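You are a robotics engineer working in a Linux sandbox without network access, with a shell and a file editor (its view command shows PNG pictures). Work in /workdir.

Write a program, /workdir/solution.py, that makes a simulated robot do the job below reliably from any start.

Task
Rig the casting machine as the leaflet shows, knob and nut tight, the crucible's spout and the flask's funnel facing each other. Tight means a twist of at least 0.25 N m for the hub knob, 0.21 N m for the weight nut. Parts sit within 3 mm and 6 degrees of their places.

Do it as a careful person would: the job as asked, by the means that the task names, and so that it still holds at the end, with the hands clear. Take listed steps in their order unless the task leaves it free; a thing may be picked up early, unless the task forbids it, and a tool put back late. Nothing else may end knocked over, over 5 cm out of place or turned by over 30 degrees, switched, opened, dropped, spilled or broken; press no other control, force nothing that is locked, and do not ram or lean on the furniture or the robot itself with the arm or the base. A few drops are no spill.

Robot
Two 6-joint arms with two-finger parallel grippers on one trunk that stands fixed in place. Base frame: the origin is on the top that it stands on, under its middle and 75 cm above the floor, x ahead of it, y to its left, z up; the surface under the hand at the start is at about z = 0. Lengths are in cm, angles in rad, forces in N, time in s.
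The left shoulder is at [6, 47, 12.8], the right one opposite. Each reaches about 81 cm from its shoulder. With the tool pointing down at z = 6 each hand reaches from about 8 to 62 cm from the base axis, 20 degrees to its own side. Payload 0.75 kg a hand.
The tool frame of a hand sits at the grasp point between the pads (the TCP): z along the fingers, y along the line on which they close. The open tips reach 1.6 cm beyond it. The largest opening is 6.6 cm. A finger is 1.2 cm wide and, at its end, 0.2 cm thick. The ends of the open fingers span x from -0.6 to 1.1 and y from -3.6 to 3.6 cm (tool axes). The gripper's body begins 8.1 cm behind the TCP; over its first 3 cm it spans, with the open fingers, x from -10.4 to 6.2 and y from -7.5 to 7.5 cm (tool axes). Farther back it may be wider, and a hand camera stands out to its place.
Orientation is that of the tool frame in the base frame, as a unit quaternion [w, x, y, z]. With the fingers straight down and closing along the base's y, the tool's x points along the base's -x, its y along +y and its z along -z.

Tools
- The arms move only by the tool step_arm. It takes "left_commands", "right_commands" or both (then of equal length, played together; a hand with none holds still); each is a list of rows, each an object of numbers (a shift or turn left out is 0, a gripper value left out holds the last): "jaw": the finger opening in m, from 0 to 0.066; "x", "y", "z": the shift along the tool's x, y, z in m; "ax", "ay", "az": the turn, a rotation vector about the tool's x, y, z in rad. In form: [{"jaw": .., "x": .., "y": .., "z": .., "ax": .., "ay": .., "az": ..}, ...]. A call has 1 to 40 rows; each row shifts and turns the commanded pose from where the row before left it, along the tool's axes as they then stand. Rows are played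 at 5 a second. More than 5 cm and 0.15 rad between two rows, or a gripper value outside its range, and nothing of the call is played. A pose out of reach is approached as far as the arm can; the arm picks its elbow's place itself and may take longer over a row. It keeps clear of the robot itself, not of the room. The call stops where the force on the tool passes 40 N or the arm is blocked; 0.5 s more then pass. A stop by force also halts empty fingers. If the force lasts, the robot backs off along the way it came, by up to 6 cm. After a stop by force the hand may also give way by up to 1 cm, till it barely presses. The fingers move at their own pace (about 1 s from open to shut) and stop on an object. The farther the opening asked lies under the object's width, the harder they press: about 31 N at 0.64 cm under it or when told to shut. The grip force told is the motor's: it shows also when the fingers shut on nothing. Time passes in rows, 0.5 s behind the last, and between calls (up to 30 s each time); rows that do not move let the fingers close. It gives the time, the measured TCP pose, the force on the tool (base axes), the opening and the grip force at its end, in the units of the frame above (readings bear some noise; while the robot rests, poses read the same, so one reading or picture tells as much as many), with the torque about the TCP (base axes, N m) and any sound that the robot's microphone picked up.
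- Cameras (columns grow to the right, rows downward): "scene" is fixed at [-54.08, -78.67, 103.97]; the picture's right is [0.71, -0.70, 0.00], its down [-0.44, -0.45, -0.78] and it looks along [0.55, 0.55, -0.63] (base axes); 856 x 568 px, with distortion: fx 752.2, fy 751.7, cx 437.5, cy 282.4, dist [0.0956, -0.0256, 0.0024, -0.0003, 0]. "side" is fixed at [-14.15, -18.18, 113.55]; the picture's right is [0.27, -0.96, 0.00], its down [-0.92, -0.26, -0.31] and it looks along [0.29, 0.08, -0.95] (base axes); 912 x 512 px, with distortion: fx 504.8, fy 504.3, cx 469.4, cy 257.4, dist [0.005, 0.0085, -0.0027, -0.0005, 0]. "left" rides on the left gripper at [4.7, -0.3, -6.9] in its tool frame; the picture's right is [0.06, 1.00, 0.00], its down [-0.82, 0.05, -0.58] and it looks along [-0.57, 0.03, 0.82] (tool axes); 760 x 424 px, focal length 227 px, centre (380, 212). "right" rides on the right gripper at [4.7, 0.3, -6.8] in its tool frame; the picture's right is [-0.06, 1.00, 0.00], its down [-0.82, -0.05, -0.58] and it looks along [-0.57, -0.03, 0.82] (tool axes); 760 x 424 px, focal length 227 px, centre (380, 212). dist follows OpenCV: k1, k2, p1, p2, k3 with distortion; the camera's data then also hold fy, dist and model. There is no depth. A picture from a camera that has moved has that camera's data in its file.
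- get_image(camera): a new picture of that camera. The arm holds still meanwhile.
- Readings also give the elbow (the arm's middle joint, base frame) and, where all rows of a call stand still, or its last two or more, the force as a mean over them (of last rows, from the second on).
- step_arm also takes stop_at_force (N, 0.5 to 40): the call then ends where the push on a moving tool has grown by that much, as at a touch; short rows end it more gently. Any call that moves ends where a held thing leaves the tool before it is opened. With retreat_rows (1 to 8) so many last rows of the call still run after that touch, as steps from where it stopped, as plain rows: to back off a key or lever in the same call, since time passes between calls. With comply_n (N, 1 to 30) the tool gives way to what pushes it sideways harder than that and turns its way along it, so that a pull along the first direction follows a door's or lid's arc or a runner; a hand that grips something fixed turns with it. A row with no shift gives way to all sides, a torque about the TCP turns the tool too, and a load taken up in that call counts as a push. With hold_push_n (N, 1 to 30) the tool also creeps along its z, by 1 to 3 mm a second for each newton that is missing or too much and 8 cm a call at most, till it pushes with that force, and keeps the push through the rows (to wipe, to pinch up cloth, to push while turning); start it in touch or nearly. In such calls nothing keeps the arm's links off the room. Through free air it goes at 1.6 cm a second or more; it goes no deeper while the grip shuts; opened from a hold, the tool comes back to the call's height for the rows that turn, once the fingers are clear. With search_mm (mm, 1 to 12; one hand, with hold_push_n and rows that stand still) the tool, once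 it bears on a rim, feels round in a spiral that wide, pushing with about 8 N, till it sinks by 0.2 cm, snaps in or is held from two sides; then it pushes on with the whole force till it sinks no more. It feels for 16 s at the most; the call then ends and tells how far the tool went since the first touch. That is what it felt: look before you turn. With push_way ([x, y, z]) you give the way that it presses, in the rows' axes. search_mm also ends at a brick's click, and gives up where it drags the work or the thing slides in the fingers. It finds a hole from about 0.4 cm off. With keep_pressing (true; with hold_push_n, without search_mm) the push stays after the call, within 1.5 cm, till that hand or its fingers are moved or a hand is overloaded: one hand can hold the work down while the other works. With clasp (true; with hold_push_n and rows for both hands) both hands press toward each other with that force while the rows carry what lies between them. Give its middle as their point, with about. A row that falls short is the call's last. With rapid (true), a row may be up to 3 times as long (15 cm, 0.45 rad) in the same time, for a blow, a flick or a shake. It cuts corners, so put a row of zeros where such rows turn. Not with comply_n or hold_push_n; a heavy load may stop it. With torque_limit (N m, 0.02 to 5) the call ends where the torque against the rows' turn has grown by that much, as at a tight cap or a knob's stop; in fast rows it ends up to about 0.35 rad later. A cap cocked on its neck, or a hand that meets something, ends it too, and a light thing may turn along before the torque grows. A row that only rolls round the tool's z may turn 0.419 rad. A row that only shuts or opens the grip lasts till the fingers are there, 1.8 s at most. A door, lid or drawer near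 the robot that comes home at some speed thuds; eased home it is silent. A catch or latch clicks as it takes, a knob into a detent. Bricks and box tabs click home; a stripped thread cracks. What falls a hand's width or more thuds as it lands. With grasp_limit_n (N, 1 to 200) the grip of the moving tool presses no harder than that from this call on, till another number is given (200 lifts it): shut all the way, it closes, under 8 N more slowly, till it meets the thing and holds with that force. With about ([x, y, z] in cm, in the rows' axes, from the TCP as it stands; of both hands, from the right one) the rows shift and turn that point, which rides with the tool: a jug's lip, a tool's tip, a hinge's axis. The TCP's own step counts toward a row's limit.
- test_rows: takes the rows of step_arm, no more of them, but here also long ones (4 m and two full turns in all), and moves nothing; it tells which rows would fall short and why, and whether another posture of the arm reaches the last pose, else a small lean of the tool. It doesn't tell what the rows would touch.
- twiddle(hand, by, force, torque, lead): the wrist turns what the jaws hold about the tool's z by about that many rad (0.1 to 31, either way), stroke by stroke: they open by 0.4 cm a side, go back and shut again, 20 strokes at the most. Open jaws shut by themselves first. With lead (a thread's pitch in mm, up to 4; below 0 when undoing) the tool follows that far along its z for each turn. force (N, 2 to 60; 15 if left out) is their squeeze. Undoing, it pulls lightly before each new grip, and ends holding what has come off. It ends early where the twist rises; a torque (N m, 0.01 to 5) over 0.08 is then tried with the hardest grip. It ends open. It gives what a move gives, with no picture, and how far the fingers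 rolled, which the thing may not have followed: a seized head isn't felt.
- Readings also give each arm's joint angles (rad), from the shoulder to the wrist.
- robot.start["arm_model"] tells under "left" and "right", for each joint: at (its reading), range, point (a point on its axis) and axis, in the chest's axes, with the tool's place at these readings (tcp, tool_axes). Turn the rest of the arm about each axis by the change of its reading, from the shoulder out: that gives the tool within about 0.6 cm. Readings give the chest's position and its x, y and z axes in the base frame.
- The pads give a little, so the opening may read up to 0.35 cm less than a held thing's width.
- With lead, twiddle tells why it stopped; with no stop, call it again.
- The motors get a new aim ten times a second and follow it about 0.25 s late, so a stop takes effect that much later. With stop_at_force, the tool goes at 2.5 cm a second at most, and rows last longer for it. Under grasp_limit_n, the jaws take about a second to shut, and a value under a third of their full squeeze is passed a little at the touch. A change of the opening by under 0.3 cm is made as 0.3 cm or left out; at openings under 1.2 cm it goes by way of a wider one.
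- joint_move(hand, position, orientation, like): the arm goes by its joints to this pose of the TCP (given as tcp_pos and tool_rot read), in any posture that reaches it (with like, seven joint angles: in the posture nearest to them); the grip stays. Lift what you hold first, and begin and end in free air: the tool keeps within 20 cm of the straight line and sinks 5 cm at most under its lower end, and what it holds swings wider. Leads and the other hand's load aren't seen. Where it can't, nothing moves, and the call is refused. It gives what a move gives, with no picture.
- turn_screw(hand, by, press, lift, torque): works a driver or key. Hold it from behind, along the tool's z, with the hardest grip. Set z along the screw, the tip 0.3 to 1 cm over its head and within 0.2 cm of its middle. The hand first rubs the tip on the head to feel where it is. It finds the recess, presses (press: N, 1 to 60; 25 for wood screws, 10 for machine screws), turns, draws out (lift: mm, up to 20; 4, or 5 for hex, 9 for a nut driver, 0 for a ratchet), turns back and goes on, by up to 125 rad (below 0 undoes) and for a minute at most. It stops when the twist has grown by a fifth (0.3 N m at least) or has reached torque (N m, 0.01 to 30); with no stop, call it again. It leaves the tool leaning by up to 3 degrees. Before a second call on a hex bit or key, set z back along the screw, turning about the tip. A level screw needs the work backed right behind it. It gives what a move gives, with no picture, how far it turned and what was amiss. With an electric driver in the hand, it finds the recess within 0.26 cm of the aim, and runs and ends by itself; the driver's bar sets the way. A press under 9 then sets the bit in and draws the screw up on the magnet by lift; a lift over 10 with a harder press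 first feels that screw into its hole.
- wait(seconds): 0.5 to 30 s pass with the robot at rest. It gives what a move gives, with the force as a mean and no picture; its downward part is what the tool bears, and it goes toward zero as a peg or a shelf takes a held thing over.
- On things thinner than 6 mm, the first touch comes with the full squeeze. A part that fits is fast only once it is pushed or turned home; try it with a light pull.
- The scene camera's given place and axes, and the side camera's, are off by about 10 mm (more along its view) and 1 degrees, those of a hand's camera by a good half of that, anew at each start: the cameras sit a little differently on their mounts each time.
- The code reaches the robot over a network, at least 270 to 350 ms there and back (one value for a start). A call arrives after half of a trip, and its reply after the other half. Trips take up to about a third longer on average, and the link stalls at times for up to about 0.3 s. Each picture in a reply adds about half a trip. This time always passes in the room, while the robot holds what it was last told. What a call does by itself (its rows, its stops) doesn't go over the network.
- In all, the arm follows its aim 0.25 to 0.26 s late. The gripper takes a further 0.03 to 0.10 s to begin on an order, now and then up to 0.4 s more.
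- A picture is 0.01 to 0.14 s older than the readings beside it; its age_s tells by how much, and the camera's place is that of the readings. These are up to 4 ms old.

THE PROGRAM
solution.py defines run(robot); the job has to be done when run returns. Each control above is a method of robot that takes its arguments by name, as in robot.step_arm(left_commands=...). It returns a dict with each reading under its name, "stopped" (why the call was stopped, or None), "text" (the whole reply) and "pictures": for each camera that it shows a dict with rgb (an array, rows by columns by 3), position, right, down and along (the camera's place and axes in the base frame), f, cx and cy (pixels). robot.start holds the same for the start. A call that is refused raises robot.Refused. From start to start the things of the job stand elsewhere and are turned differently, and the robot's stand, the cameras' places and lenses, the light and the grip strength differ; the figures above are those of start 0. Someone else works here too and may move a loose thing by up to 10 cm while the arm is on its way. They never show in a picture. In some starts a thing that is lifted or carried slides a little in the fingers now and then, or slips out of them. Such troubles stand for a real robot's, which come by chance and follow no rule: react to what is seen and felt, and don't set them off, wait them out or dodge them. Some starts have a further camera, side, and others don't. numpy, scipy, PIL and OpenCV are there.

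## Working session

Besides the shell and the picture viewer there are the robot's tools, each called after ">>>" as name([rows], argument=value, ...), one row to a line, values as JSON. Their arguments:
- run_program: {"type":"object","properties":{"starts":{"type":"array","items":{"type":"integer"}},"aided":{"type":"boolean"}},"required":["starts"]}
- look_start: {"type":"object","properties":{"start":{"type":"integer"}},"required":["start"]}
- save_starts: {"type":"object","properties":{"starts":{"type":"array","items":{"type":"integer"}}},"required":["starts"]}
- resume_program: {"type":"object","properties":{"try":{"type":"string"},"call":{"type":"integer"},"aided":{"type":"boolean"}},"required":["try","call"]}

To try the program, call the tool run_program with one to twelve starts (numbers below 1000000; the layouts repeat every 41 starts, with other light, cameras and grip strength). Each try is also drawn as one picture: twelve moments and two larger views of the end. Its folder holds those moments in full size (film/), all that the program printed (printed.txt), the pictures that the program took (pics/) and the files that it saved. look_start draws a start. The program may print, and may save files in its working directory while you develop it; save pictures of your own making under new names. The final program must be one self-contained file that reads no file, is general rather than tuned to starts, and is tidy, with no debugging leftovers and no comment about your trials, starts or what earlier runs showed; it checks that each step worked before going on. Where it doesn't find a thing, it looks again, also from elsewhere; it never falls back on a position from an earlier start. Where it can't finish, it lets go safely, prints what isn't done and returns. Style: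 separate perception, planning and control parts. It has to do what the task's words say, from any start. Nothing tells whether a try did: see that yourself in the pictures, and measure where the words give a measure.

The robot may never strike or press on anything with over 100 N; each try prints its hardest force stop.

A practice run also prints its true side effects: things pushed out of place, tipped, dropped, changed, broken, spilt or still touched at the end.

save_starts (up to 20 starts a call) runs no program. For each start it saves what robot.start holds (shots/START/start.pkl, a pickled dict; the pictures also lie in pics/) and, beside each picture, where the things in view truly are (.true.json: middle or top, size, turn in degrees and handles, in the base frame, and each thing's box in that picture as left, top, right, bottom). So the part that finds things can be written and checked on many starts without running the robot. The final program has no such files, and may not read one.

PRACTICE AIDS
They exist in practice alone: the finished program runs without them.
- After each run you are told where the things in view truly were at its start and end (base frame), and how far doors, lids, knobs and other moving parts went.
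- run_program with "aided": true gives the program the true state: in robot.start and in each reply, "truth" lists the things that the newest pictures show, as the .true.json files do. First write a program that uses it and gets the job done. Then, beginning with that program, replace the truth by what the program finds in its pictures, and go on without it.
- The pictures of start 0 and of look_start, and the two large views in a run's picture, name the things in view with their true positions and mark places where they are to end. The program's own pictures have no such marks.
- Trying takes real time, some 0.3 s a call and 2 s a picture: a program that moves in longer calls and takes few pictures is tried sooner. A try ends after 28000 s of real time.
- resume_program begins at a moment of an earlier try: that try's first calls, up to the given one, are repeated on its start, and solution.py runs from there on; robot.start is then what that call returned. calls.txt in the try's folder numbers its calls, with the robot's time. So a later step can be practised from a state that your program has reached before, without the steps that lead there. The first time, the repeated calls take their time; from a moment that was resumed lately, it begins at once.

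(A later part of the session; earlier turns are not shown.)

```bash
cd /workdir; cat src/a_head.py src/b1_shape.py src/b2_kinematics.py
```

```text
"""Rigs the centrifugal casting machine as its leaflet shows.

Lengths are in cm, angles in rad unless a name says otherwise; a pose is a 4 x 4 matrix.
"""
import copy
import functools

import cv2
import numpy as np
from scipy.spatial import ConvexHull, cKDTree
from scipy.spatial.transform import Rotation

cv2.setNumThreads(1)


# ======================================================================================
# Geometry
# ======================================================================================

X, Y, Z = np.eye(3)
FINGERS_DOWN = np.diag([-1.0, 1.0, -1.0])


def unit(v):
    v = np.asarray(v, float)
    return v / np.maximum(np.linalg.norm(v, axis=-1, keepdims=True), 1e-12)


def wrap(angle):
    return (angle + np.pi) % (2 * np.pi) - np.pi


def turn(rotvec):
    return cv2.Rodrigues(np.asarray(rotvec, float))[0]


def rotvec_of(matrix):
    return Rotation.from_matrix(matrix[:3, :3]).as_rotvec()


def pose(position=(0, 0, 0), rotation=None):
    out = np.eye(4)
    out[:3, 3] = position
    if rotation is not None:
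        out[:3, :3] = rotation
    return out


def inverse(t):
    return pose(-t[:3, :3].T @ t[:3, 3], t[:3, :3].T)


def apply(t, points):
    return np.asarray(points, float) @ t[:3, :3].T + t[:3, 3]


def shifted(t, shift):
    return pose(t[:3, 3] + shift, t[:3, :3])


def nudged(t, change):
    """A pose shifted, and turned about its own origin, by six numbers in the outer axes."""
    return pose(t[:3, 3] + change[:3], turn(change[3:]) @ t[:3, :3])


def difference(a, b):
    return np.r_[a[:3, 3] - b[:3, 3], rotvec_of(a[:3, :3] @ b[:3, :3].T)]


def swing(a, b):
    """The least rotation that takes direction a to direction b, as a rotation vector."""
    axis = np.cross(unit(a), unit(b))
    angle = np.arctan2(np.linalg.norm(axis), unit(a) @ unit(b))
    if np.linalg.norm(axis) < 1e-9:
        axis = np.cross(a, X if abs(unit(a)[0]) < 0.9 else Y)
    return unit(axis) * angle


def angle_between(a, b):
    return float(np.linalg.norm(swing(a, b)))


def heading(v):
    return float(np.arctan2(v[1], v[0]))


def tilt(t):
    return angle_between(t[:3, 2], Z)


def tool_pose(position, yaw, lean=(0, 0, 0)):
    """Fingers down, turned by yaw about the vertical and then leaned by a rotation vector."""
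    return pose(position, turn(lean) @ turn(yaw * Z) @ FINGERS_DOWN)


def yaw_and_lean(tool):
    lean = swing(-Z, tool[:3, 2])
    return heading(turn(-lean) @ -tool[:3, 0]), lean


class Shape:
    """A rigid body: convex solids with hollows, and the edges that a camera may see of it."""

    SIDES = 24

    def __init__(self, spacing=0.1):
        self.spacing = spacing
        self.solids, self.hulls, self.cones = [], [], []
        self.points, self.tangents = np.zeros((0, 3)), np.zeros((0, 3))

    def line(self, a, b):
        a, b = np.array(a, float), np.array(b, float)
        count = max(2, int(round(np.linalg.norm(b - a) / self.spacing)))
        self.add_edge(a + np.outer((np.arange(count) + 0.5) / count, b - a), np.tile(unit(b - a), (count, 1)))

    def loop(self, corners):
        for a, b in zip(corners, np.roll(corners, -1, axis=0)):
            self.line(a, b)

    def box_edges(self, near, far):
        self.loop(near)
        self.loop(far)
        for a, b in zip(near, far):
            self.line(a, b)

    def circle(self, radius, z, frame=np.eye(4)):
        count = max(16, int(2 * np.pi * radius / self.spacing))
        a = np.arange(count) * 2 * np.pi / count
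        self.add_edge(apply(frame, np.c_[radius * np.cos(a), radius * np.sin(a), np.full(count, z)]),
                      np.c_[-np.sin(a), np.cos(a), np.zeros(count)] @ frame[:3, :3].T)

    def add_edge(self, points, tangents):
        self.points, self.tangents = np.vstack([self.points, points]), np.vstack([self.tangents, tangents])

    def turned(self, profile, frame=np.eye(4), outer=False):
        """The corners of a polyhedron that stands for a turned profile of (radius, z)."""
        a = np.arange(self.SIDES) * 2 * np.pi / self.SIDES
        grow = 1 / np.cos(np.pi / self.SIDES) if outer else 1
        return apply(frame, np.vstack([np.c_[grow * r * np.cos(a), grow * r * np.sin(a), np.full(a.size, z)]
                                       for r, z in profile]))

    def lathe(self, profile, frame=np.eye(4), rims=(), limbs=(), hollows=()):
        """A turned solid; rims and limbs number the profile's corners and sides that show as edges."""
        self.solid(self.turned(profile, frame), hollows)
        for i in rims:
            self.circle(*profile[i], frame)
        self.cones += [(frame, profile[i], profile[i + 1]) for i in limbs]

    def bore(self, radius, z0, z1, frame=np.eye(4)):
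        return self.turned([(radius, z0 - 0.01), (radius, z1 + 0.01)], frame, outer=True)

    def block(self, low, high, hollows=()):
        """A box; gives its bottom corners and its top corners."""
        foot = np.array([[low[0], low[1]], [high[0], low[1]], [high[0], high[1]], [low[0], high[1]]], float)
        bottom, top = np.c_[foot, np.full(4, low[2])], np.c_[foot, np.full(4, high[2])]
        self.solid(np.vstack([bottom, top]), hollows)
        return bottom, top

    def solid(self, corners, hollows=()):
        middle = (corners.min(axis=0) + corners.max(axis=0)) / 2
        radius = np.linalg.norm(corners - middle, axis=1).max()
        self.solids.append((middle, radius, self.faces(corners), [self.faces(h) for h in hollows]))
        self.hulls.append(corners)

    @staticmethod
    def faces(corners):
        return np.unique(ConvexHull(corners).equations.round(5), axis=0).astype(np.float32)

    def ball(self):
        """The middle and the radius of a ball around the whole body."""
        corners = np.vstack(self.hulls + [self.points])
        middle = (corners.min(axis=0) + corners.max(axis=0)) / 2
        return middle, np.linalg.norm(corners - middle, axis=1).max()

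    def skin(self):
        """Points all over the outside of the solids, about 0.4 cm apart."""
        points = []
        for corners in self.hulls:
            for a, b, c in corners[ConvexHull(corners).simplices]:
                count = int(max(np.linalg.norm(b - a), np.linalg.norm(c - a), np.linalg.norm(c - b)) / 0.3) + 1
                u, v = np.array(np.triu_indices(count + 1)) / count
                points.append(a + np.outer(u, b - a) + np.outer(1 - v, c - a))
        points = np.vstack(points)
        return points[np.unique(np.round(points / 0.4), axis=0, return_index=True)[1]]

    def clearance(self, poses, points):
        """For each of an array of poses, how far the body stays from the points and from the table."""
        gaps = np.full(len(poses), 5.0)
        for (middle, radius, faces, _), corners in zip(self.solids, self.hulls):
            gaps = np.minimum(gaps, (poses[:, 2, :3] @ corners.T).min(axis=1) + poses[:, 2, 3])
            for i, near in enumerate(points.query_ball_point(poses[:, :3, :3] @ middle + poses[:, :3, 3], radius + 2)):
                if near:
                    local = (points.data[near] - poses[i, :3, 3]) @ poses[i, :3, :3]
                    gaps[i] = min(gaps[i], (local @ faces[:, :3].T + faces[:, 3]).max(axis=1).min())
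        return gaps

    def lowest(self, rotation):
        """The height of the lowest point over the origin when the body is so turned."""
        return min((corners @ rotation[2]).min() for corners in self.hulls)

    def edges(self, eye):
        """Points on the edges and on the limbs as seen from eye, with their directions."""
        points, tangents = [self.points], [self.tangents]
        for frame, (r0, z0), (r1, z1) in self.cones:
            e = apply(inverse(frame), eye)
            ratio = (r0 + (r1 - r0) * (e[2] - z0) / (z1 - z0)) / max(np.hypot(e[0], e[1]), 1e-6)
            if abs(ratio) < 1:
                count = max(2, int(abs(z1 - z0) / self.spacing))
                for a in heading(e) + np.array([-1, 1]) * np.arccos(ratio):
                    p, q = apply(frame, [[r * np.cos(a), r * np.sin(a), z] for r, z in ((r0, z0), (r1, z1))])
                    points.append(p + np.outer((np.arange(count) + 0.5) / count, q - p))
                    tangents.append(np.tile(unit(q - p), (count, 1)))
        return np.vstack(points), np.vstack(tangents)

    def hides(self, eye, points, least=0.04):
        """Which of the points this body hides from eye (all in the body's own frame)."""
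        rays = (points - eye).astype(np.float32)
        length = np.linalg.norm(rays, axis=1)
        hidden = np.zeros(len(points), bool)
        for middle, radius, faces, hollows in self.solids:
            to = middle - eye
            along = np.clip(rays @ to / length, 0, length)
            near = np.flatnonzero(~hidden & (to @ to - 2 * along * (rays @ to) / length + along ** 2 < radius ** 2))
            if near.size:
                enter, leave = self.span(faces, eye, rays[near], 0.0, 1.0)
                inside = np.maximum(leave - enter, 0)
                for hollow in hollows:
                    a, b = self.span(hollow, eye, rays[near], enter, leave)
                    inside -= np.maximum(b - a, 0)
                hidden[near] = inside * length[near] > least
        return hidden

    @staticmethod
    def span(faces, eye, rays, enter, leave):
        rate = rays @ faces[:, :3].T
        rate[np.abs(rate) < 1e-9] = 1e-9
        at = -(faces[:, :3] @ eye.astype(np.float32) + faces[:, 3]) / rate
        return (np.maximum(np.where(rate < 0, at, -np.inf).max(axis=1), enter),
                np.minimum(np.where(rate > 0, at, np.inf).min(axis=1), leave))


class Kinematics:
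    """One arm's chain of six turning joints, from the model that the robot gives."""

    JOINTS = [0, 1, 3, 4, 5, 6]
    STRETCH, FOLD, BEND, ROLL = 59.6, 17.0, (0.3, 2.12), 2.93

    def __init__(self, start, side):
        model = start["arm_model"][side]
        chest = pose(start["chest position"], np.array(start["chest axes"]).T)
        self.rest = np.array(model["at"])[self.JOINTS]
        self.points = apply(chest, np.array(model["point"])[self.JOINTS])
        self.axes = unit(np.array(model["axis"])[self.JOINTS] @ chest[:3, :3].T)
        self.tool = chest @ pose(model["tcp"], Rotation.from_matrix(np.array(model["tool_axes"]).T).as_matrix())
        self.shoulder = self.points[1]
        self.upper, self.fore, self.hand = np.linalg.norm(np.diff([*self.points[[1, 2, 4]], self.tool[:3, 3]], axis=0), axis=1)

    def corrected(self, errors):
        """This chain with six offsets of its joints, a shift and a lean of its foot, and a misplaced tool."""
        foot = nudged(pose(self.shoulder), np.r_[errors[6:11], 0]) @ pose(-self.shoulder)
        true = copy.copy(self)
        true.rest, true.points, true.axes = self.rest - errors[:6], apply(foot, self.points), self.axes @ foot[:3, :3].T
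        true.tool = foot @ self.tool @ nudged(np.eye(4), errors[11:])
        true.shoulder = true.points[1]
        return true

    def forward(self, q):
        """The tool's pose and the Jacobian at joint angles q."""
        t = np.eye(4)
        axes, points = [], []
        for axis, point, change in zip(self.axes, self.points, q - self.rest):
            axes.append(t[:3, :3] @ axis)
            points.append(apply(t, point))
            r = turn(axis * change)
            t = t @ pose(point - r @ point, r)
        t = t @ self.tool
        return t, np.vstack([np.cross(axes, t[:3, 3] - np.array(points)).T, np.array(axes).T])

    def solve(self, goal, q):
        """Joint angles for a tool pose, starting from the nearby posture q."""
        q = np.array(q, float)
        for _ in range(25):
            t, jacobian = self.forward(q)
            error = np.r_[goal[:3, 3] - t[:3, 3], rotvec_of(goal[:3, :3] @ t[:3, :3].T)]
            if np.abs(error).max() < 1e-5:
                break
            q += np.clip(np.linalg.solve(jacobian.T @ jacobian + 1e-6 * np.eye(6), jacobian.T @ error), -0.2, 0.2)
        return q

    def wrist(self, tools):
        return tools[..., :3, 3] - self.hand * tools[..., :3, 2]

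    def bearing(self, tool):
        return heading(self.wrist(tool) - self.shoulder)

    def wrist_angles(self, tools):
        """How far the hand is bent from the forearm, and how far it is rolled, for an array of poses."""
        to = self.wrist(tools) - self.shoulder
        span, out = np.linalg.norm(to, axis=-1), np.hypot(to[..., 0], to[..., 1])
        cosine = (span ** 2 + self.fore ** 2 - self.upper ** 2) / (2 * span * self.fore)
        slope = np.arctan2(out, to[..., 2]) + np.arccos(np.clip(cosine, -1, 1))
        forearm = unit(to * [1, 1, 0]) * np.sin(slope)[..., None] + Z * np.cos(slope)[..., None]
        x, y, z = np.moveaxis(np.einsum("...i,...ij->...j", forearm, tools[..., :3, :3]), -1, 0)
        return np.arccos(np.clip(z, -1, 1)), np.arctan2(-y, -x)

    def leeway(self, tools):
        """How far each pose lies inside the arm's reach; a tenth of a radian at the wrist counts as 1 cm."""
        to, (bend, roll) = self.wrist(tools) - self.shoulder, self.wrist_angles(tools)
        return np.min([self.STRETCH - np.linalg.norm(to, axis=-1), np.hypot(to[..., 0], to[..., 1]) - self.FOLD,
                       10 * (bend - self.BEND[0]), 10 * (self.BEND[1] - bend), 10 * (self.ROLL - abs(roll))], axis=0)

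    def roll(self, tool):
        """How far the tool is turned about the vertical from the arm's own plane."""
        wrist_roll = self.wrist_angles(tool)[1]
        return wrist_roll + wrap(yaw_and_lean(tool)[0] - self.bearing(tool) - wrist_roll)

    def path(self, start, goal, step, step_angle):
        """Poses along the straight line, with the wrist rolling the way that its range allows."""
        lean0, lean1 = yaw_and_lean(start)[1], yaw_and_lean(goal)[1]
        roll0, roll1 = self.roll(start), self.roll(goal)
        swept = abs(roll1 - roll0 + wrap(self.bearing(goal) - self.bearing(start))) + np.linalg.norm(lean1 - lean0)
        count = int(max(1, np.ceil(np.linalg.norm(goal[:3, 3] - start[:3, 3]) / step), np.ceil(swept / step_angle)))
        poses = []
        for s in np.arange(1, count + 1) / count:
            position, lean = (1 - s) * start[:3, 3] + s * goal[:3, 3], (1 - s) * lean0 + s * lean1
            bearing = self.bearing(tool_pose(position, 0, lean))
            poses.append(tool_pose(position, bearing + (1 - s) * roll0 + s * roll1, lean))
        return poses
```

```bash
cd /workdir; cat src/c_models.py
```

```text
# ======================================================================================
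# What the things look like
#
# Each body's origin is the middle of its underside. The machine's x axis runs from the
# spindle toward the flask, and every part's x axis lies that way once it is mounted.
# ======================================================================================

HUB_TOP, SPINDLE_TOP = 6.05, 9.6
SOCKET, SOCKET_TOP = np.array([5.19, -3.65]), 3.55
BAR_THICKNESS, BAR_BALANCE, DRIVE_PIN = 1.2, 3.0, -2.5
STUD, STUD_TOP = -11.5, 6.8
CARRIAGE_AT, CRADLE_AT, PLATE_AT, PIN_SPREAD = 7.2, 14.2, 17.3, 1.4
CARD_SLOPE, CARD_HEIGHT = 3.0, 27.0
ALONG_X = turn(Y * np.pi / 2)


def base_shape():
    s = Shape(0.2)
    s.lathe([(7.6, 0), (7.6, 0.58)], rims=(0, 1))
    s.lathe([(5.04, 0.58), (4.86, 4.0), (4.5, 4.7), (3.8, 5.0)], limbs=(0,))
    s.lathe([(3.18, 5.0), (3.18, HUB_TOP)], rims=(1,))
    s.lathe([(0.49, HUB_TOP), (0.49, SPINDLE_TOP - 0.1), (0.39, SPINDLE_TOP)], rims=(2,), limbs=(0,))
    s.lathe([(0.27, HUB_TOP), (0.27, 7.0)], pose([DRIVE_PIN, 0, 0]), rims=(0,), limbs=(0,))
    socket = pose([*SOCKET, 0])
    s.lathe([(0.9, 0.58), (0.9, SOCKET_TOP)], socket, rims=(1,), limbs=(0,), hollows=[s.bore(0.475, 1, SOCKET_TOP, socket)])
    s.circle(0.475, SOCKET_TOP, socket)
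    for angle in np.radians([-90, -135, 135, 45]):
        s.circle(0.42, 0.78, pose([6.5 * np.cos(angle), 6.5 * np.sin(angle), 0]))
    return s


def bar_shape():
    s, t, drive = Shape(0.2), BAR_THICKNESS, pose([DRIVE_PIN, 0, 0])
    _, top = s.block((-14.2, -1.81, 0), (PLATE_AT + 0.5, 1.81, t), [s.bore(0.51, 0, t), s.bore(0.31, 0, t, drive)])
    for i in (0, 2, 3):
        s.line(top[i], top[(i + 1) % 4])
    s.circle(0.51, t)
    s.circle(0.31, t, drive)
    bottom, top = s.block((PLATE_AT - 0.03, -2.68, t), (PLATE_AT + 0.48, 2.68, 7.37))
    s.loop(top)
    for a, b in zip(bottom, top):
        s.line(a, b)
    s.lathe([(0.39, t), (0.39, STUD_TOP - 0.08), (0.31, STUD_TOP)], pose([STUD, 0, 0]), rims=(0, 2), limbs=(0,))
    for x in np.add.outer([CARRIAGE_AT, CRADLE_AT], [-PIN_SPREAD, PIN_SPREAD]).flat:
        s.lathe([(0.285, t), (0.285, t + 0.8)], pose([x, 0, 0]), rims=(0,), limbs=(0,))
    return s


def ring_shape(profile, hole, rims, limbs=(0,), boss=None):
    s, height = Shape(), profile[-1][1]
    s.lathe(profile, rims=rims, limbs=limbs, hollows=[s.bore(hole, 0, height)])
    s.circle(hole, height)
    if boss:
        s.lathe([(boss, 0), (boss, profile[0][1])], rims=(0,), limbs=(0,), hollows=[s.bore(hole, 0, height)])
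    return s


def washer_shape():
    return ring_shape([(1.49, 0), (1.49, 0.78), (1.47, 0.8)], 0.57, rims=(2,), limbs=())


def weight_shape():
    return ring_shape([(2.28, 0.05), (2.28, 1.3), (2.24, 1.38)], 0.49, rims=(0, 2))


def knob_shape():
    return ring_shape([(1.98, 0.85), (1.98, 2.05), (1.85, 2.2)], 0.67, rims=(0, 1, 2), boss=1.15)


def nut_shape():
    return ring_shape([(1.48, 0.52), (1.48, 1.55), (1.45, 1.6)], 0.44, rims=(0, 2), boss=0.88)


def carriage_shape():
    s, holes = Shape(), [pose([x, 0, 0]) for x in (-PIN_SPREAD, PIN_SPREAD)]
    bottom, top = s.block((-2.4, -2.4, 0), (2.4, 2.4, 0.9), [s.bore(0.35, 0, 0.9, hole) for hole in holes])
    s.box_edges(bottom, top)
    for hole in holes:
        s.circle(0.35, 0.9, hole)
    s.lathe([(2.22, 0.9), (2.22, 1.77), (2.19, 1.8)], rims=(1,), limbs=(0,), hollows=[s.bore(1.8, 0.9, 1.8)])
    s.circle(1.8, 1.8)
    return s


def cradle_shape():
    s, holes = Shape(), [pose([x, 0, 0]) for x in (-PIN_SPREAD, PIN_SPREAD)]
    s.block((-2.4, -2.6, 0), (2.4, 2.6, 0.9), [s.bore(0.355, 0, 0.9, hole) for hole in holes])
    for hole in holes:
        s.circle(0.355, 0.9, hole)
    section = np.array([(-2.6, 0), (-2.6, 2.7), (-0.82, 0.9), (0.82, 0.9), (2.6, 2.7), (2.6, 0)])
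    for way in (-1, 1):
        s.solid(np.array([(x, way * y, z) for x in (-2.4, 2.4) for y, z in ((0.82, 0.9), (2.6, 0.9), (2.6, 2.7))]))
    s.box_edges(np.c_[np.full(6, -2.4), section], np.c_[np.full(6, 2.4), section])
    return s


def flask_shape():
    s = Shape()
    s.lathe([(2.49, -2.745), (2.49, 2.745)], pose(rotation=ALONG_X), rims=(0, 1), limbs=(0,))
    return s


def crucible_shape():
    s = Shape()
    well = [s.turned([(1.28, 0.68), (2.04, 3.71)], outer=True)]
    s.lathe([(1.57, 0), (1.9, 2.5)], rims=(0,), limbs=(0,), hollows=well)
    s.lathe([(1.9, 2.5), (2.43, 3.67), (2.35, 3.7)], rims=(1,), hollows=well)
    s.circle(2.03, 3.7)
    s.circle(1.28, 0.68)
    s.lathe([(0.69, 2.3), (0.69, 3.82)], pose([0, 0, 2.82], ALONG_X), rims=(1,), limbs=(0,))
    return s


def rod_shape():
    s = Shape()
    s.lathe([(0.7, 7.7), (0.7, 9.82), (0.55, 10)], rims=(0, 1), limbs=(0,))
    s.lathe([(0.4, 0), (0.4, 7.7)], limbs=(0,))
    return s


def finger_edges(gap):
    """The fingers' sharp outline, in the tool's frame."""
    s = Shape()
    for way in (-1, 1):
        front, back, outer, heel, shin = ([x, way * (gap / 2 + y), z] for x, y, z in (
            (0.865, 0, 1.6), (-0.105, 0, 1.6), (0.865, 0.13, 1.6), (-2.66, 0.72, -5.4), (1.78, 2.225, -3.0)))
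        s.line(front, back)
        s.line(back, heel)
        s.line(outer, shin)
    return s


@functools.lru_cache(maxsize=8)
def finger_solids(gap):
    """The fingers, a little enlarged, as far as they block the hand camera's view."""
    blade = [(0.95, -0.06, 1.68), (-0.19, -0.06, 1.68), (0.95, 0.2, 1.68), (-0.19, 0.2, 1.68),
             (-2.76, 0.62, -5.4), (2.3, 0.5, -5.4), (2.4, 3.4, -5.4), (-2.76, 3.4, -5.4)]
    root = [(x, y, z) for y in (0.55, 3.4) for x, z in ((0.4, -3), (1.9, -3.2), (2.5, -3.8), (2.8, -4.6), (2.8, -9),
                                                        (-2.8, -9), (-2.8, -5.5))]
    s = Shape()
    for way in (-1, 1):
        for corners in (blade, root):
            s.solid((np.array(corners) + [0, gap / 2, 0]) * [1, way, 1])
    return s


def finger_sweep(width, gap):
    """The room that the fingers take as they open from width to gap."""
    s = Shape()
    for way in (-1, 1):
        s.solid(np.array([(x, way * y, z) for back, front, thick, z in ((-0.15, 0.92, 0.2, 1.6), (-1.85, 1.9, 2.3, -3))
                          for x in (back, front) for y in (width / 2, gap / 2 + thick)]))
        s.block((-3.3, way * (width / 2), -8), (2.7, way * (gap / 2 + 2.5), -3))
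    return s


def hand_shape():
    """The gripper behind its fingers: rail, camera, the bracket opposite to it, and wrist."""
    s = Shape()
    s.block((-3, -7.5, -11), (2.8, 7.5, -7.9))
    s.block((2, -1.3, -10), (6.5, 1.3, -6.8))
    s.block((-10.6, -3, -16), (-2, 3, -10))
    s.block((-3.5, -3.5, -24), (3.5, 3.5, -11))
    return s


HAND = hand_shape()
SEEN, BARE, WOOD, RED, GREEN, BLUE, YELLOW, GREY, PALE, DARK = 1 << np.arange(10, dtype=np.uint16)


class Kind:
    """A sort of thing.

    colour is the flag that most of it shows, patch the length and width that it covers at the height
    level when it stands on the table, and period the turn about its z after which it looks the same.
    """

    def __init__(self, name, shape, colour, patch, level, period=2 * np.pi, count=1):
        self.name, self.shape, self.colour, self.patch, self.level = name, shape, colour, patch, level
        self.period, self.count = period, count
        self.core = shape.hulls[0].mean(axis=0)


BASE = Kind("base", base_shape(), GREEN, (13, 13), 0.6)
BAR = Kind("casting arm", bar_shape(), GREY, (30, 3.5), 1.5)
WASHER = Kind("washer", washer_shape(), PALE, (2.6, 2.6), 1.2, period=0)
KNOB = Kind("hub knob", knob_shape(), DARK, (3.6, 3.6), 2.0, period=0)
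WEIGHT = Kind("weight", weight_shape(), RED, (4, 4), 1.4, period=0, count=3)
NUT = Kind("weight nut", nut_shape(), YELLOW, (2.6, 2.6), 1.6, period=0)
CARRIAGE = Kind("carriage", carriage_shape(), BLUE, (4.6, 4.6), 1.2, period=np.pi)
CRADLE = Kind("cradle", cradle_shape(), DARK, (4.8, 4.8), 1.4, period=np.pi)
FLASK = Kind("flask", flask_shape(), GREY, (5, 5), 2.8, period=np.pi)
CRUCIBLE = Kind("crucible", crucible_shape(), GREY, (4.2, 4.2), 3.0)
ROD = Kind("stop rod", rod_shape(), YELLOW, (1.4, 1.4), 9.8, period=0)
PARTS = BAR, WEIGHT, CARRIAGE, ROD, NUT, CRUCIBLE, CRADLE, KNOB, FLASK, WASHER
```

```bash
cd /workdir; cat src/d_view.py src/e_scene.py
```

```text
# ======================================================================================
# Perception: pictures, and bodies fitted to their edges
# ======================================================================================

class View:
    """A hand camera's picture, and the pose that the camera is believed to have had."""

    DIRECTIONS = 8

    def __init__(self, picture, camera):
        self.rgb = np.ascontiguousarray(picture["rgb"])
        self.f, self.centre = picture["f"], np.array([picture["cx"], picture["cy"]]) - 0.5
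        self.size = np.array(self.rgb.shape[1::-1])
        self.tone = cv2.GaussianBlur((self.rgb.astype(np.float32) ** 2).astype(np.uint16), (0, 0), 0.6)
        self.camera = camera
        self.blockers = []

    def project(self, local):
        return self.centre + self.f * local[..., :2] / np.maximum(local[..., 2:], 1e-3)

    def pixel(self, points):
        return self.project(apply(inverse(self.camera), points))

    def inside(self, pixels, margin=2):
        return np.all((pixels >= margin) & (pixels <= self.size - 1 - margin), axis=-1)

    def rays(self, pixels):
        pixels = np.asarray(pixels, float)
        local = np.concatenate([(pixels - self.centre) / self.f, np.ones(pixels.shape[:-1] + (1,))], axis=-1)
        return local @ self.camera[:3, :3].T

    def on_level(self, pixels, z):
        rays = self.rays(pixels)
        return self.camera[:3, 3] + rays * (z - self.camera[2, 3]) / np.minimum(rays[..., 2:], -1e-3)

    def depth(self, point):
        return (point - self.camera[:3, 3]) @ self.camera[:3, 2]

    def light(self, pixels):
        """The linear light, from 0 to 1, at an array of pixels."""
        pixels = pixels.astype(np.float32)
        tone = cv2.remap(self.tone, pixels[..., 0], pixels[..., 1], cv2.INTER_LINEAR, borderMode=cv2.BORDER_REPLICATE)
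        return tone * np.float32(255 ** -2)

    def ridges(self):
        """For each of some directions, how clearly an edge runs across it at each pixel (0 to 255)."""
        tone = self.tone * np.float32(255 ** -2)
        mean = np.full(3, 1 / 3, np.float32)
        across, down = (cv2.Sobel(tone, -1, dx, 1 - dx, scale=1 / 8) / (tone @ mean + 0.01)[..., None] for dx in (1, 0))
        layers = []
        for angle in np.arange(self.DIRECTIONS) * np.pi / self.DIRECTIONS:
            c, s = np.float32(np.cos(angle)), np.float32(np.sin(angle))
            power, stray = ((change * change) @ (9 * mean) - 8 * (change @ mean) ** 2
                            for change in (c * across + s * down, c * down - s * across))
            clear = power / (power + 2 * stray + 0.2 ** 2)
            layers.append(cv2.dilate((255 * clear).astype(np.uint8), np.ones((2, 2))))
        return np.array(layers)

    def silhouette(self, bodies, grow=0):
        """Which pixels the bodies (shape, pose) cover."""
        mask = np.zeros(self.size[::-1], np.uint8)
        for shape, where in bodies:
            for corners in shape.hulls:
                seen = apply(inverse(self.camera) @ where, corners)
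                if (seen[:, 2] > 0.3).sum() > 2:
                    pixels = np.clip(self.project(seen[seen[:, 2] > 0.3]), -9000, 9000)
                    cv2.fillConvexPoly(mask, cv2.convexHull(np.round(pixels).astype(np.int32)), 1)
        return cv2.dilate(mask, np.ones((2 * grow + 1,) * 2)) > 0

    def look_up(self, image, points):
        """An image's values where the points show, and zero for those outside the picture."""
        seen = apply(inverse(self.camera), points)
        pixels = np.round(self.project(seen))
        shown = self.inside(pixels, 0) & (seen[..., 2] > 1)
        column, row = np.moveaxis(np.where(shown[..., None], pixels, 0).astype(int), -1, 0)
        return image[row, column] * shown

    def riders(self):
        """The bodies that ride with the camera and block its view."""
        return [(shape, self.camera @ local) for shape, local in self.blockers]

    def hidden(self, points, others=(), least=0.04):
        """Which points lie behind one of the other (shape, pose), or behind what rides with the camera."""
        hidden, eye = np.zeros(len(points), bool), self.camera[:3, 3]
        ways = unit(points - eye)
        for shape, where in self.riders() + list(others):
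            to, radius = where[:3, :3] @ shape.ball[0] + where[:3, 3] - eye, shape.ball[1]
            near = np.flatnonzero(~hidden & (to @ to - np.maximum(ways @ to, 0) ** 2 < radius ** 2))
            if near.size:
                back = inverse(where)
                hidden[near] = shape.hides(apply(back, eye), apply(back, points[near]), least)
        return hidden

    def outline(self, shape, where, others=(), pitch=2.0):
        """The visible edge points of a body and their directions, in its own frame, about pitch pixels apart."""
        local = inverse(self.camera) @ where
        points, tangents = shape.edges(inverse(local)[:3, 3])
        seen = apply(local, points)
        pixels = self.project(seen)
        stride = np.linalg.norm(self.project(seen + shape.spacing * tangents @ local[:3, :3].T) - pixels, axis=1)
        count = np.floor(np.cumsum(np.minimum(stride / pitch, 1)))
        keep = (np.diff(count, prepend=-1) > 0) & (seen[:, 2] > 1) & self.inside(pixels)
        points, tangents = points[keep], tangents[keep]
        keep = ~self.hidden(apply(where, points), [(shape, where)] + list(others))
        return points[keep], tangents[keep]

    def normals(self, where, points, tangents):
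        """The pixels of a body's edge points, and the edges' normals there."""
        pixels = self.pixel(apply(where, points))
        along = unit(self.pixel(apply(where, points + 0.01 * tangents)) - pixels)
        return pixels, np.c_[-along[:, 1], along[:, 0]]

    def crossings(self, pixels, normals, reach, count=3):
        """The strongest edges along each normal: their offsets in pixels and their strengths."""
        offsets = np.arange(-reach - 1.5, reach + 1.6, 0.5)
        line = pixels[:, None] + offsets[None, :, None] * normals[:, None]
        side = np.c_[normals[:, 1], -normals[:, 0]][:, None]
        tone = sum(self.light(line + s * side) for s in (-1, 0, 1)) / 3
        change = tone[:, 2:] - tone[:, :-2]
        grey = change.mean(axis=2)
        slope = np.sqrt(grey ** 2 + 3 * ((change - grey[..., None]) ** 2).sum(axis=2))
        before, at, after = slope[:, :-2], slope[:, 1:-1], slope[:, 2:]
        strength = np.where((at >= before) & (at > after), at, 0) / (2 * tone[:, 2:-2].mean(axis=2) + 0.02)
        place = offsets[2:-2] + 0.25 * (before - after) / np.minimum(before - 2 * at + after, -1e-6)
        best = np.argsort(-strength, axis=1)[:, :count]
        return np.take_along_axis(place, best, 1), np.take_along_axis(strength, best, 1)


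class Match:
    """A body's outline in one picture, and the edges that lie within reach pixels of it."""

    FEWEST = 12

    def __init__(self, view, shape, where, others, reach):
        self.view = view
        self.points, tangents = view.outline(shape, where, others)
        self.count = len(self.points)
        if self:
            self.pixels, self.normals = view.normals(where, self.points, tangents)
            self.offsets, strengths = view.crossings(self.pixels, self.normals, reach)
            self.merits = (strengths ** 2 / (strengths ** 2 + 0.06 ** 2)
                           * np.sqrt(strengths / (strengths.max(axis=1, keepdims=True) + 1e-6)))

    def __bool__(self):
        return self.count >= self.FEWEST

    def gaps(self, where, width):
        """How far each outline point lies from its likeliest edge, and how much that edge counts."""
        moved = np.sum((self.view.pixel(apply(where, self.points)) - self.pixels) * self.normals, axis=1)
        gaps = self.offsets - moved[:, None]
        merits = self.merits / (1 + (gaps / width) ** 2) ** 2
        pick = np.arange(self.count), np.argmax(merits, axis=1)
        return gaps[pick], merits[pick]

    def support(self, where):
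        """The share of the outline that lies on an edge."""
        return float(self.gaps(where, 1.2)[1].mean())

    def equations(self, where, width):
        """The normal equations for nudging the body onto the edges."""
        gaps, weights = self.gaps(where, width)
        view, levers = self.view, self.points @ where[:3, :3].T
        seen = apply(inverse(view.camera), levers + where[:3, 3])
        slopes = view.f / seen[:, 2:] * np.c_[self.normals, -np.sum(self.normals * seen[:, :2], axis=1) / seen[:, 2]]
        slopes = slopes @ view.camera[:3, :3].T
        jacobian = np.c_[slopes, np.cross(levers, slopes)]
        weighted = jacobian.T * (weights / width ** 2)
        return weighted @ jacobian, weighted @ gaps


class Fit:
    """A body's pose as found in pictures.

    support is the share of its visible outline that lies on an edge, count the number of outline
    points, spread the covariance of a nudge to the pose, and cover the share that has the right colour.
    """

    def __init__(self, where, support=0.0, count=0, spread=np.eye(6)):
        self.pose, self.support, self.count, self.spread = where, support, count, spread
        self.cover = 0.0

    def doubt(self, point=(0, 0, 0)):
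        """The standard error of a point of the body, across the vertical."""
        lever = self.pose[:3, :3] @ np.asarray(point, float)
        jacobian = np.c_[np.eye(3), np.cross(np.eye(3), lever).T]
        return float(np.sqrt(np.trace((jacobian @ self.spread @ jacobian.T)[:2, :2])))


def narrowing(reach):
    return np.geomspace(reach * 0.8, max(0.3 * reach, 0.7), 4)


def fit_edges(views, shape, guess, sigma, others=(), reaches=(6, 3, 2), prior=None):
    """Refines a body's pose until its outline lies on the pictures' edges.

    sigma holds the standard errors of the prior pose (the guess, if none is given): three shifts, three turns.
    """
    where, prior = guess, guess if prior is None else prior
    pull = np.diag(1 / np.asarray(sigma, float) ** 2)
    for reach in reaches:
        matches = list(filter(None, (Match(view, shape, where, others, reach) for view in views)))
        if not matches:
            return Fit(guess)
        for width in narrowing(reach):
            information, push = map(sum, zip(*(match.equations(where, width) for match in matches)))
            where = nudged(where, np.linalg.solve(information + pull, push + pull @ difference(prior, where)))
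    counts = [match.count for match in matches]
    return Fit(where, np.average([match.support(where) for match in matches], weights=counts), sum(counts),
               np.linalg.inv(information + pull))


def slide(views, shape, guess, shifts, others=(), least=0):
    """Tries a body at many shifts; gives the pose whose outline meets the most edges, and that share.

    An outline of under least points counts as that long.
    """
    total, count = np.zeros(len(shifts)), 0
    for view in views:
        points, tangents = view.outline(shape, guess, others, pitch=4.0)
        thin = slice(None, None, len(points) // 120 + 1)
        pixels, normals = view.normals(guess, points[thin], tangents[thin])
        seen = apply(inverse(view.camera) @ guess, points[thin]).astype(np.float32)
        moves = (shifts @ view.camera[:3, :3]).astype(np.float32)
        scale = np.float32(view.f) / np.maximum(seen[:, 2:] + moves[:, 2], 1)
        column, row = (np.clip((seen[:, i, None] + moves[:, i]) * scale + np.float32(view.centre[i] + 1), 0,
                               view.size[i] - 1).astype(np.int32) for i in (0, 1))
        layer = np.round(np.arctan2(normals[:, 1], normals[:, 0]) * view.DIRECTIONS / np.pi).astype(np.int32)
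        index = ((layer % view.DIRECTIONS)[:, None] * int(view.size[1]) + row) * int(view.size[0]) + column
        total += view.ridges.ravel().take(index).sum(axis=0)
        count += len(pixels)
    best = np.argmax(total)
    return shifted(guess, shifts[best]), total[best] / 255 / max(count, least, Match.FEWEST)


def lattice(reach, pitch, axes=np.eye(3)):
    """Shifts of up to reach along each of three axes."""
    steps = [np.arange(-(r // p), r // p + 0.5) * p for r, p in np.broadcast(reach, pitch)]
    return np.stack(np.meshgrid(*steps), axis=-1).reshape(-1, 3) @ axes.T


class Eye:
    """Where an arm's fingers and camera truly are at given joint readings; learnt from the pictures."""

    SIGMA = np.r_[[0.02] * 3, [0.05] * 3, [0.6] * 3, [0.006] * 2, 0.1, 0.1, 0.25, [0.005] * 3]

    def __init__(self, model, mount):
        self.model, self.kin, self.mount = model, model, mount
        self.errors = np.zeros(self.SIGMA.size)
        self.table_tint = None

    def find_mount(self, pictures, gap):
        """Finds the camera's place on the hand from the outline of the fingers."""
        blend = np.sqrt(np.mean([picture["rgb"].astype(np.float32) ** 2 for picture in pictures], axis=0))
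        view, fingers = View(dict(pictures[0], rgb=blend), self.mount), finger_edges(gap)
        shifts = lattice((1.5, 1.5, 0), 0.05, self.mount[:3, :3])
        guesses = [slide([view], fingers, pose(depth * self.mount[:3, 2]), shifts)[0] for depth in np.linspace(-1.5, 1.5, 11)]
        fit = max((fit_edges([view], fingers, guess, [0.5] * 3 + [0.01] * 3, reaches=(8, 6, 3, 2), prior=np.eye(4))
                   for guess in guesses), key=lambda found: found.support)
        self.mount = inverse(fit.pose) @ self.mount
        return fit

    def find_table_tint(self, shots):
        """Notes how the table top looks to this camera: it is what most of the pictures show."""
        tints = np.vstack([shot.tint()[shot.table_pixels()][::20] for shot in shots])
        tint = np.median(tints, axis=0)
        for reach in (0.2, 0.1, 0.06):
            tint = np.median(tints[np.linalg.norm(tints[:, 1:] - tint[1:], axis=1) < reach], axis=0)
        self.table_tint = tint

    def camera(self, q):
        return self.kin.forward(q)[0] @ self.mount

    def jacobian(self, q):
        camera = self.camera(q)
        return np.column_stack([difference(self.model.corrected(self.errors + step).forward(q)[0] @ self.mount, camera)
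                                for step in 1e-4 * np.eye(self.errors.size)]) / 1e-4

    def prior(self):
        return self.SIGMA, -self.errors

    def nudge(self, change):
        self.errors = self.errors + change
        self.kin = self.model.corrected(self.errors)


class Shot(View):
    """A view whose camera may stand a little off from where the arm's readings put it."""

    SIGMA = np.array([0.07] * 3 + [0.003] * 3)

    def __init__(self, picture, eye, q, gap):
        super().__init__(picture, eye.camera(q))
        self.eye, self.q = eye, q
        self.blockers = [(finger_solids(gap), inverse(eye.mount))]

    @property
    def tool(self):
        return self.camera @ inverse(self.eye.mount)

    def tint(self):
        """Each pixel's brightness, and its red and its blue against its green, as logarithms."""
        red, green, blue = np.moveaxis(np.log(cv2.GaussianBlur(self.rgb, (0, 0), 0.8) + np.float32(4)), 2, 0)
        return np.dstack([(red + green + blue) / 3, red - green, blue - green])

    def unblocked(self):
        return ~self.silhouette(self.riders(), 3)

    def table_pixels(self):
        spots = self.on_level(np.dstack(np.meshgrid(*map(np.arange, self.size))), 0)
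        return self.unblocked() & (abs(spots[..., 0] - 30) < 25) & (abs(spots[..., 1]) < 45)

    def colours(self):
        """Each pixel's colours as flags, judged against the table top; none where the hand is in the way."""
        light, red, blue = np.moveaxis(self.tint() - self.eye.table_tint.astype(np.float32), 2, 0)
        hue, glare = 1.75 * red + blue, self.rgb[..., 0] > 240
        grey = (red > -0.36) & (red < -0.09) & (blue > 0.06) & (blue < 0.38)
        tests = {SEEN: True, BARE: (abs(hue) < 0.09) & (blue > -0.13) & (blue < 0.065),
                 WOOD: (hue < -0.09) & (blue > -0.4) & np.where(glare, blue < 0.08, (red > -0.2) & (blue < -0.02)),
                 RED: red > 0.3, GREEN: (red < -0.36) & (blue < 0.25), BLUE: (red < -0.25) & (blue > 0.4),
                 YELLOW: np.where(glare & (red < -0.12), blue < 0.05, (blue < -0.4) & (red < 0.3)),
                 GREY: (red > -0.36) & (blue - red > 0.11) & (abs(blue + red) < 0.15),
                 PALE: grey & (light > -0.25), DARK: grey & (light < 0.1)}
        return (sum(np.uint16(flag) * test for flag, test in tests.items()) * self.unblocked()).astype(np.uint16)

    def prior(self):
        return self.SIGMA, difference(self.eye.camera(self.q), self.camera)

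    def nudge(self, change):
        self.camera = nudged(self.camera, change)


def adjust(shots, things, eyes, reaches, rest=()):
    """Nudges cameras, things and the eyes' errors together until all outlines lie on the pictures' edges."""
    blocks = list(shots) + list(things) + list(eyes)
    ends = np.cumsum([block.prior()[0].size for block in blocks])
    slot = {block: np.arange(end - block.prior()[0].size, end) for block, end in zip(blocks, ends)}
    for reach in reaches:
        bodies = {thing: (thing.shape, thing.pose) for thing in list(things) + list(rest)}
        matches = [(thing, Match(shot, *bodies[thing], [bodies[b] for b in bodies if b is not thing], reach))
                   for shot in shots for thing in things if thing.may_show_in(shot)]
        slopes = {shot: shot.eye.jacobian(shot.q) for shot in shots if shot.eye in slot}
        for width in narrowing(reach):
            information, push = np.zeros((ends[-1], ends[-1])), np.zeros(ends[-1])

            def add(index, jacobian, weight, drive):
                information[np.ix_(index, index)] += jacobian.T @ weight @ jacobian
                push[index] += jacobian.T @ drive

            for block in blocks:
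                sigma, strain = block.prior()
                index, jacobian = slot[block], np.eye(sigma.size)
                if block in slopes:
                    index, jacobian = np.r_[index, slot[block.eye]], np.c_[jacobian, -slopes[block]]
                add(index, jacobian, np.diag(sigma ** -2.0), strain / sigma ** 2)
            for thing, match in matches:
                if match:
                    carried = np.eye(6)
                    carried[:3, 3:] = np.cross(np.eye(3), thing.pose[:3, 3] - match.view.camera[:3, 3]).T
                    add(np.r_[slot[thing], slot[match.view]], np.c_[np.eye(6), -carried], *match.equations(thing.pose, width))
            change = np.linalg.solve(information, push)
            for block in blocks:
                block.nudge(change[slot[block]])


class Thing:
    """One body in the room: its pose, and what is expected of that pose."""

    def __init__(self, kind, where):
        self.kind, self.shape, self.pose = kind, kind.shape, where
        lean = 0.3 if tilt(where) > 0.005 else 0.005
        self.expected, self.sigma = where, np.array([3, 3, 3, lean, lean, 0.3])

    @property
    def body(self):
        return self.shape, self.pose

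    @property
    def core(self):
        return apply(self.pose, self.kind.core)

    @property
    def middle(self):
        return apply(self.pose, self.shape.ball[0])

    def may_show_in(self, view):
        depth, radius = view.depth(self.middle), self.shape.ball[1]
        return (depth > -radius / 2 and np.linalg.norm(self.middle - view.camera[:3, 3]) < 45 + radius
                and view.inside(view.pixel(self.middle), -view.f * radius / max(depth, 1)))

    def prior(self):
        return self.sigma, difference(self.expected, self.pose)

    def nudge(self, change):
        self.pose = nudged(self.pose, change)
```

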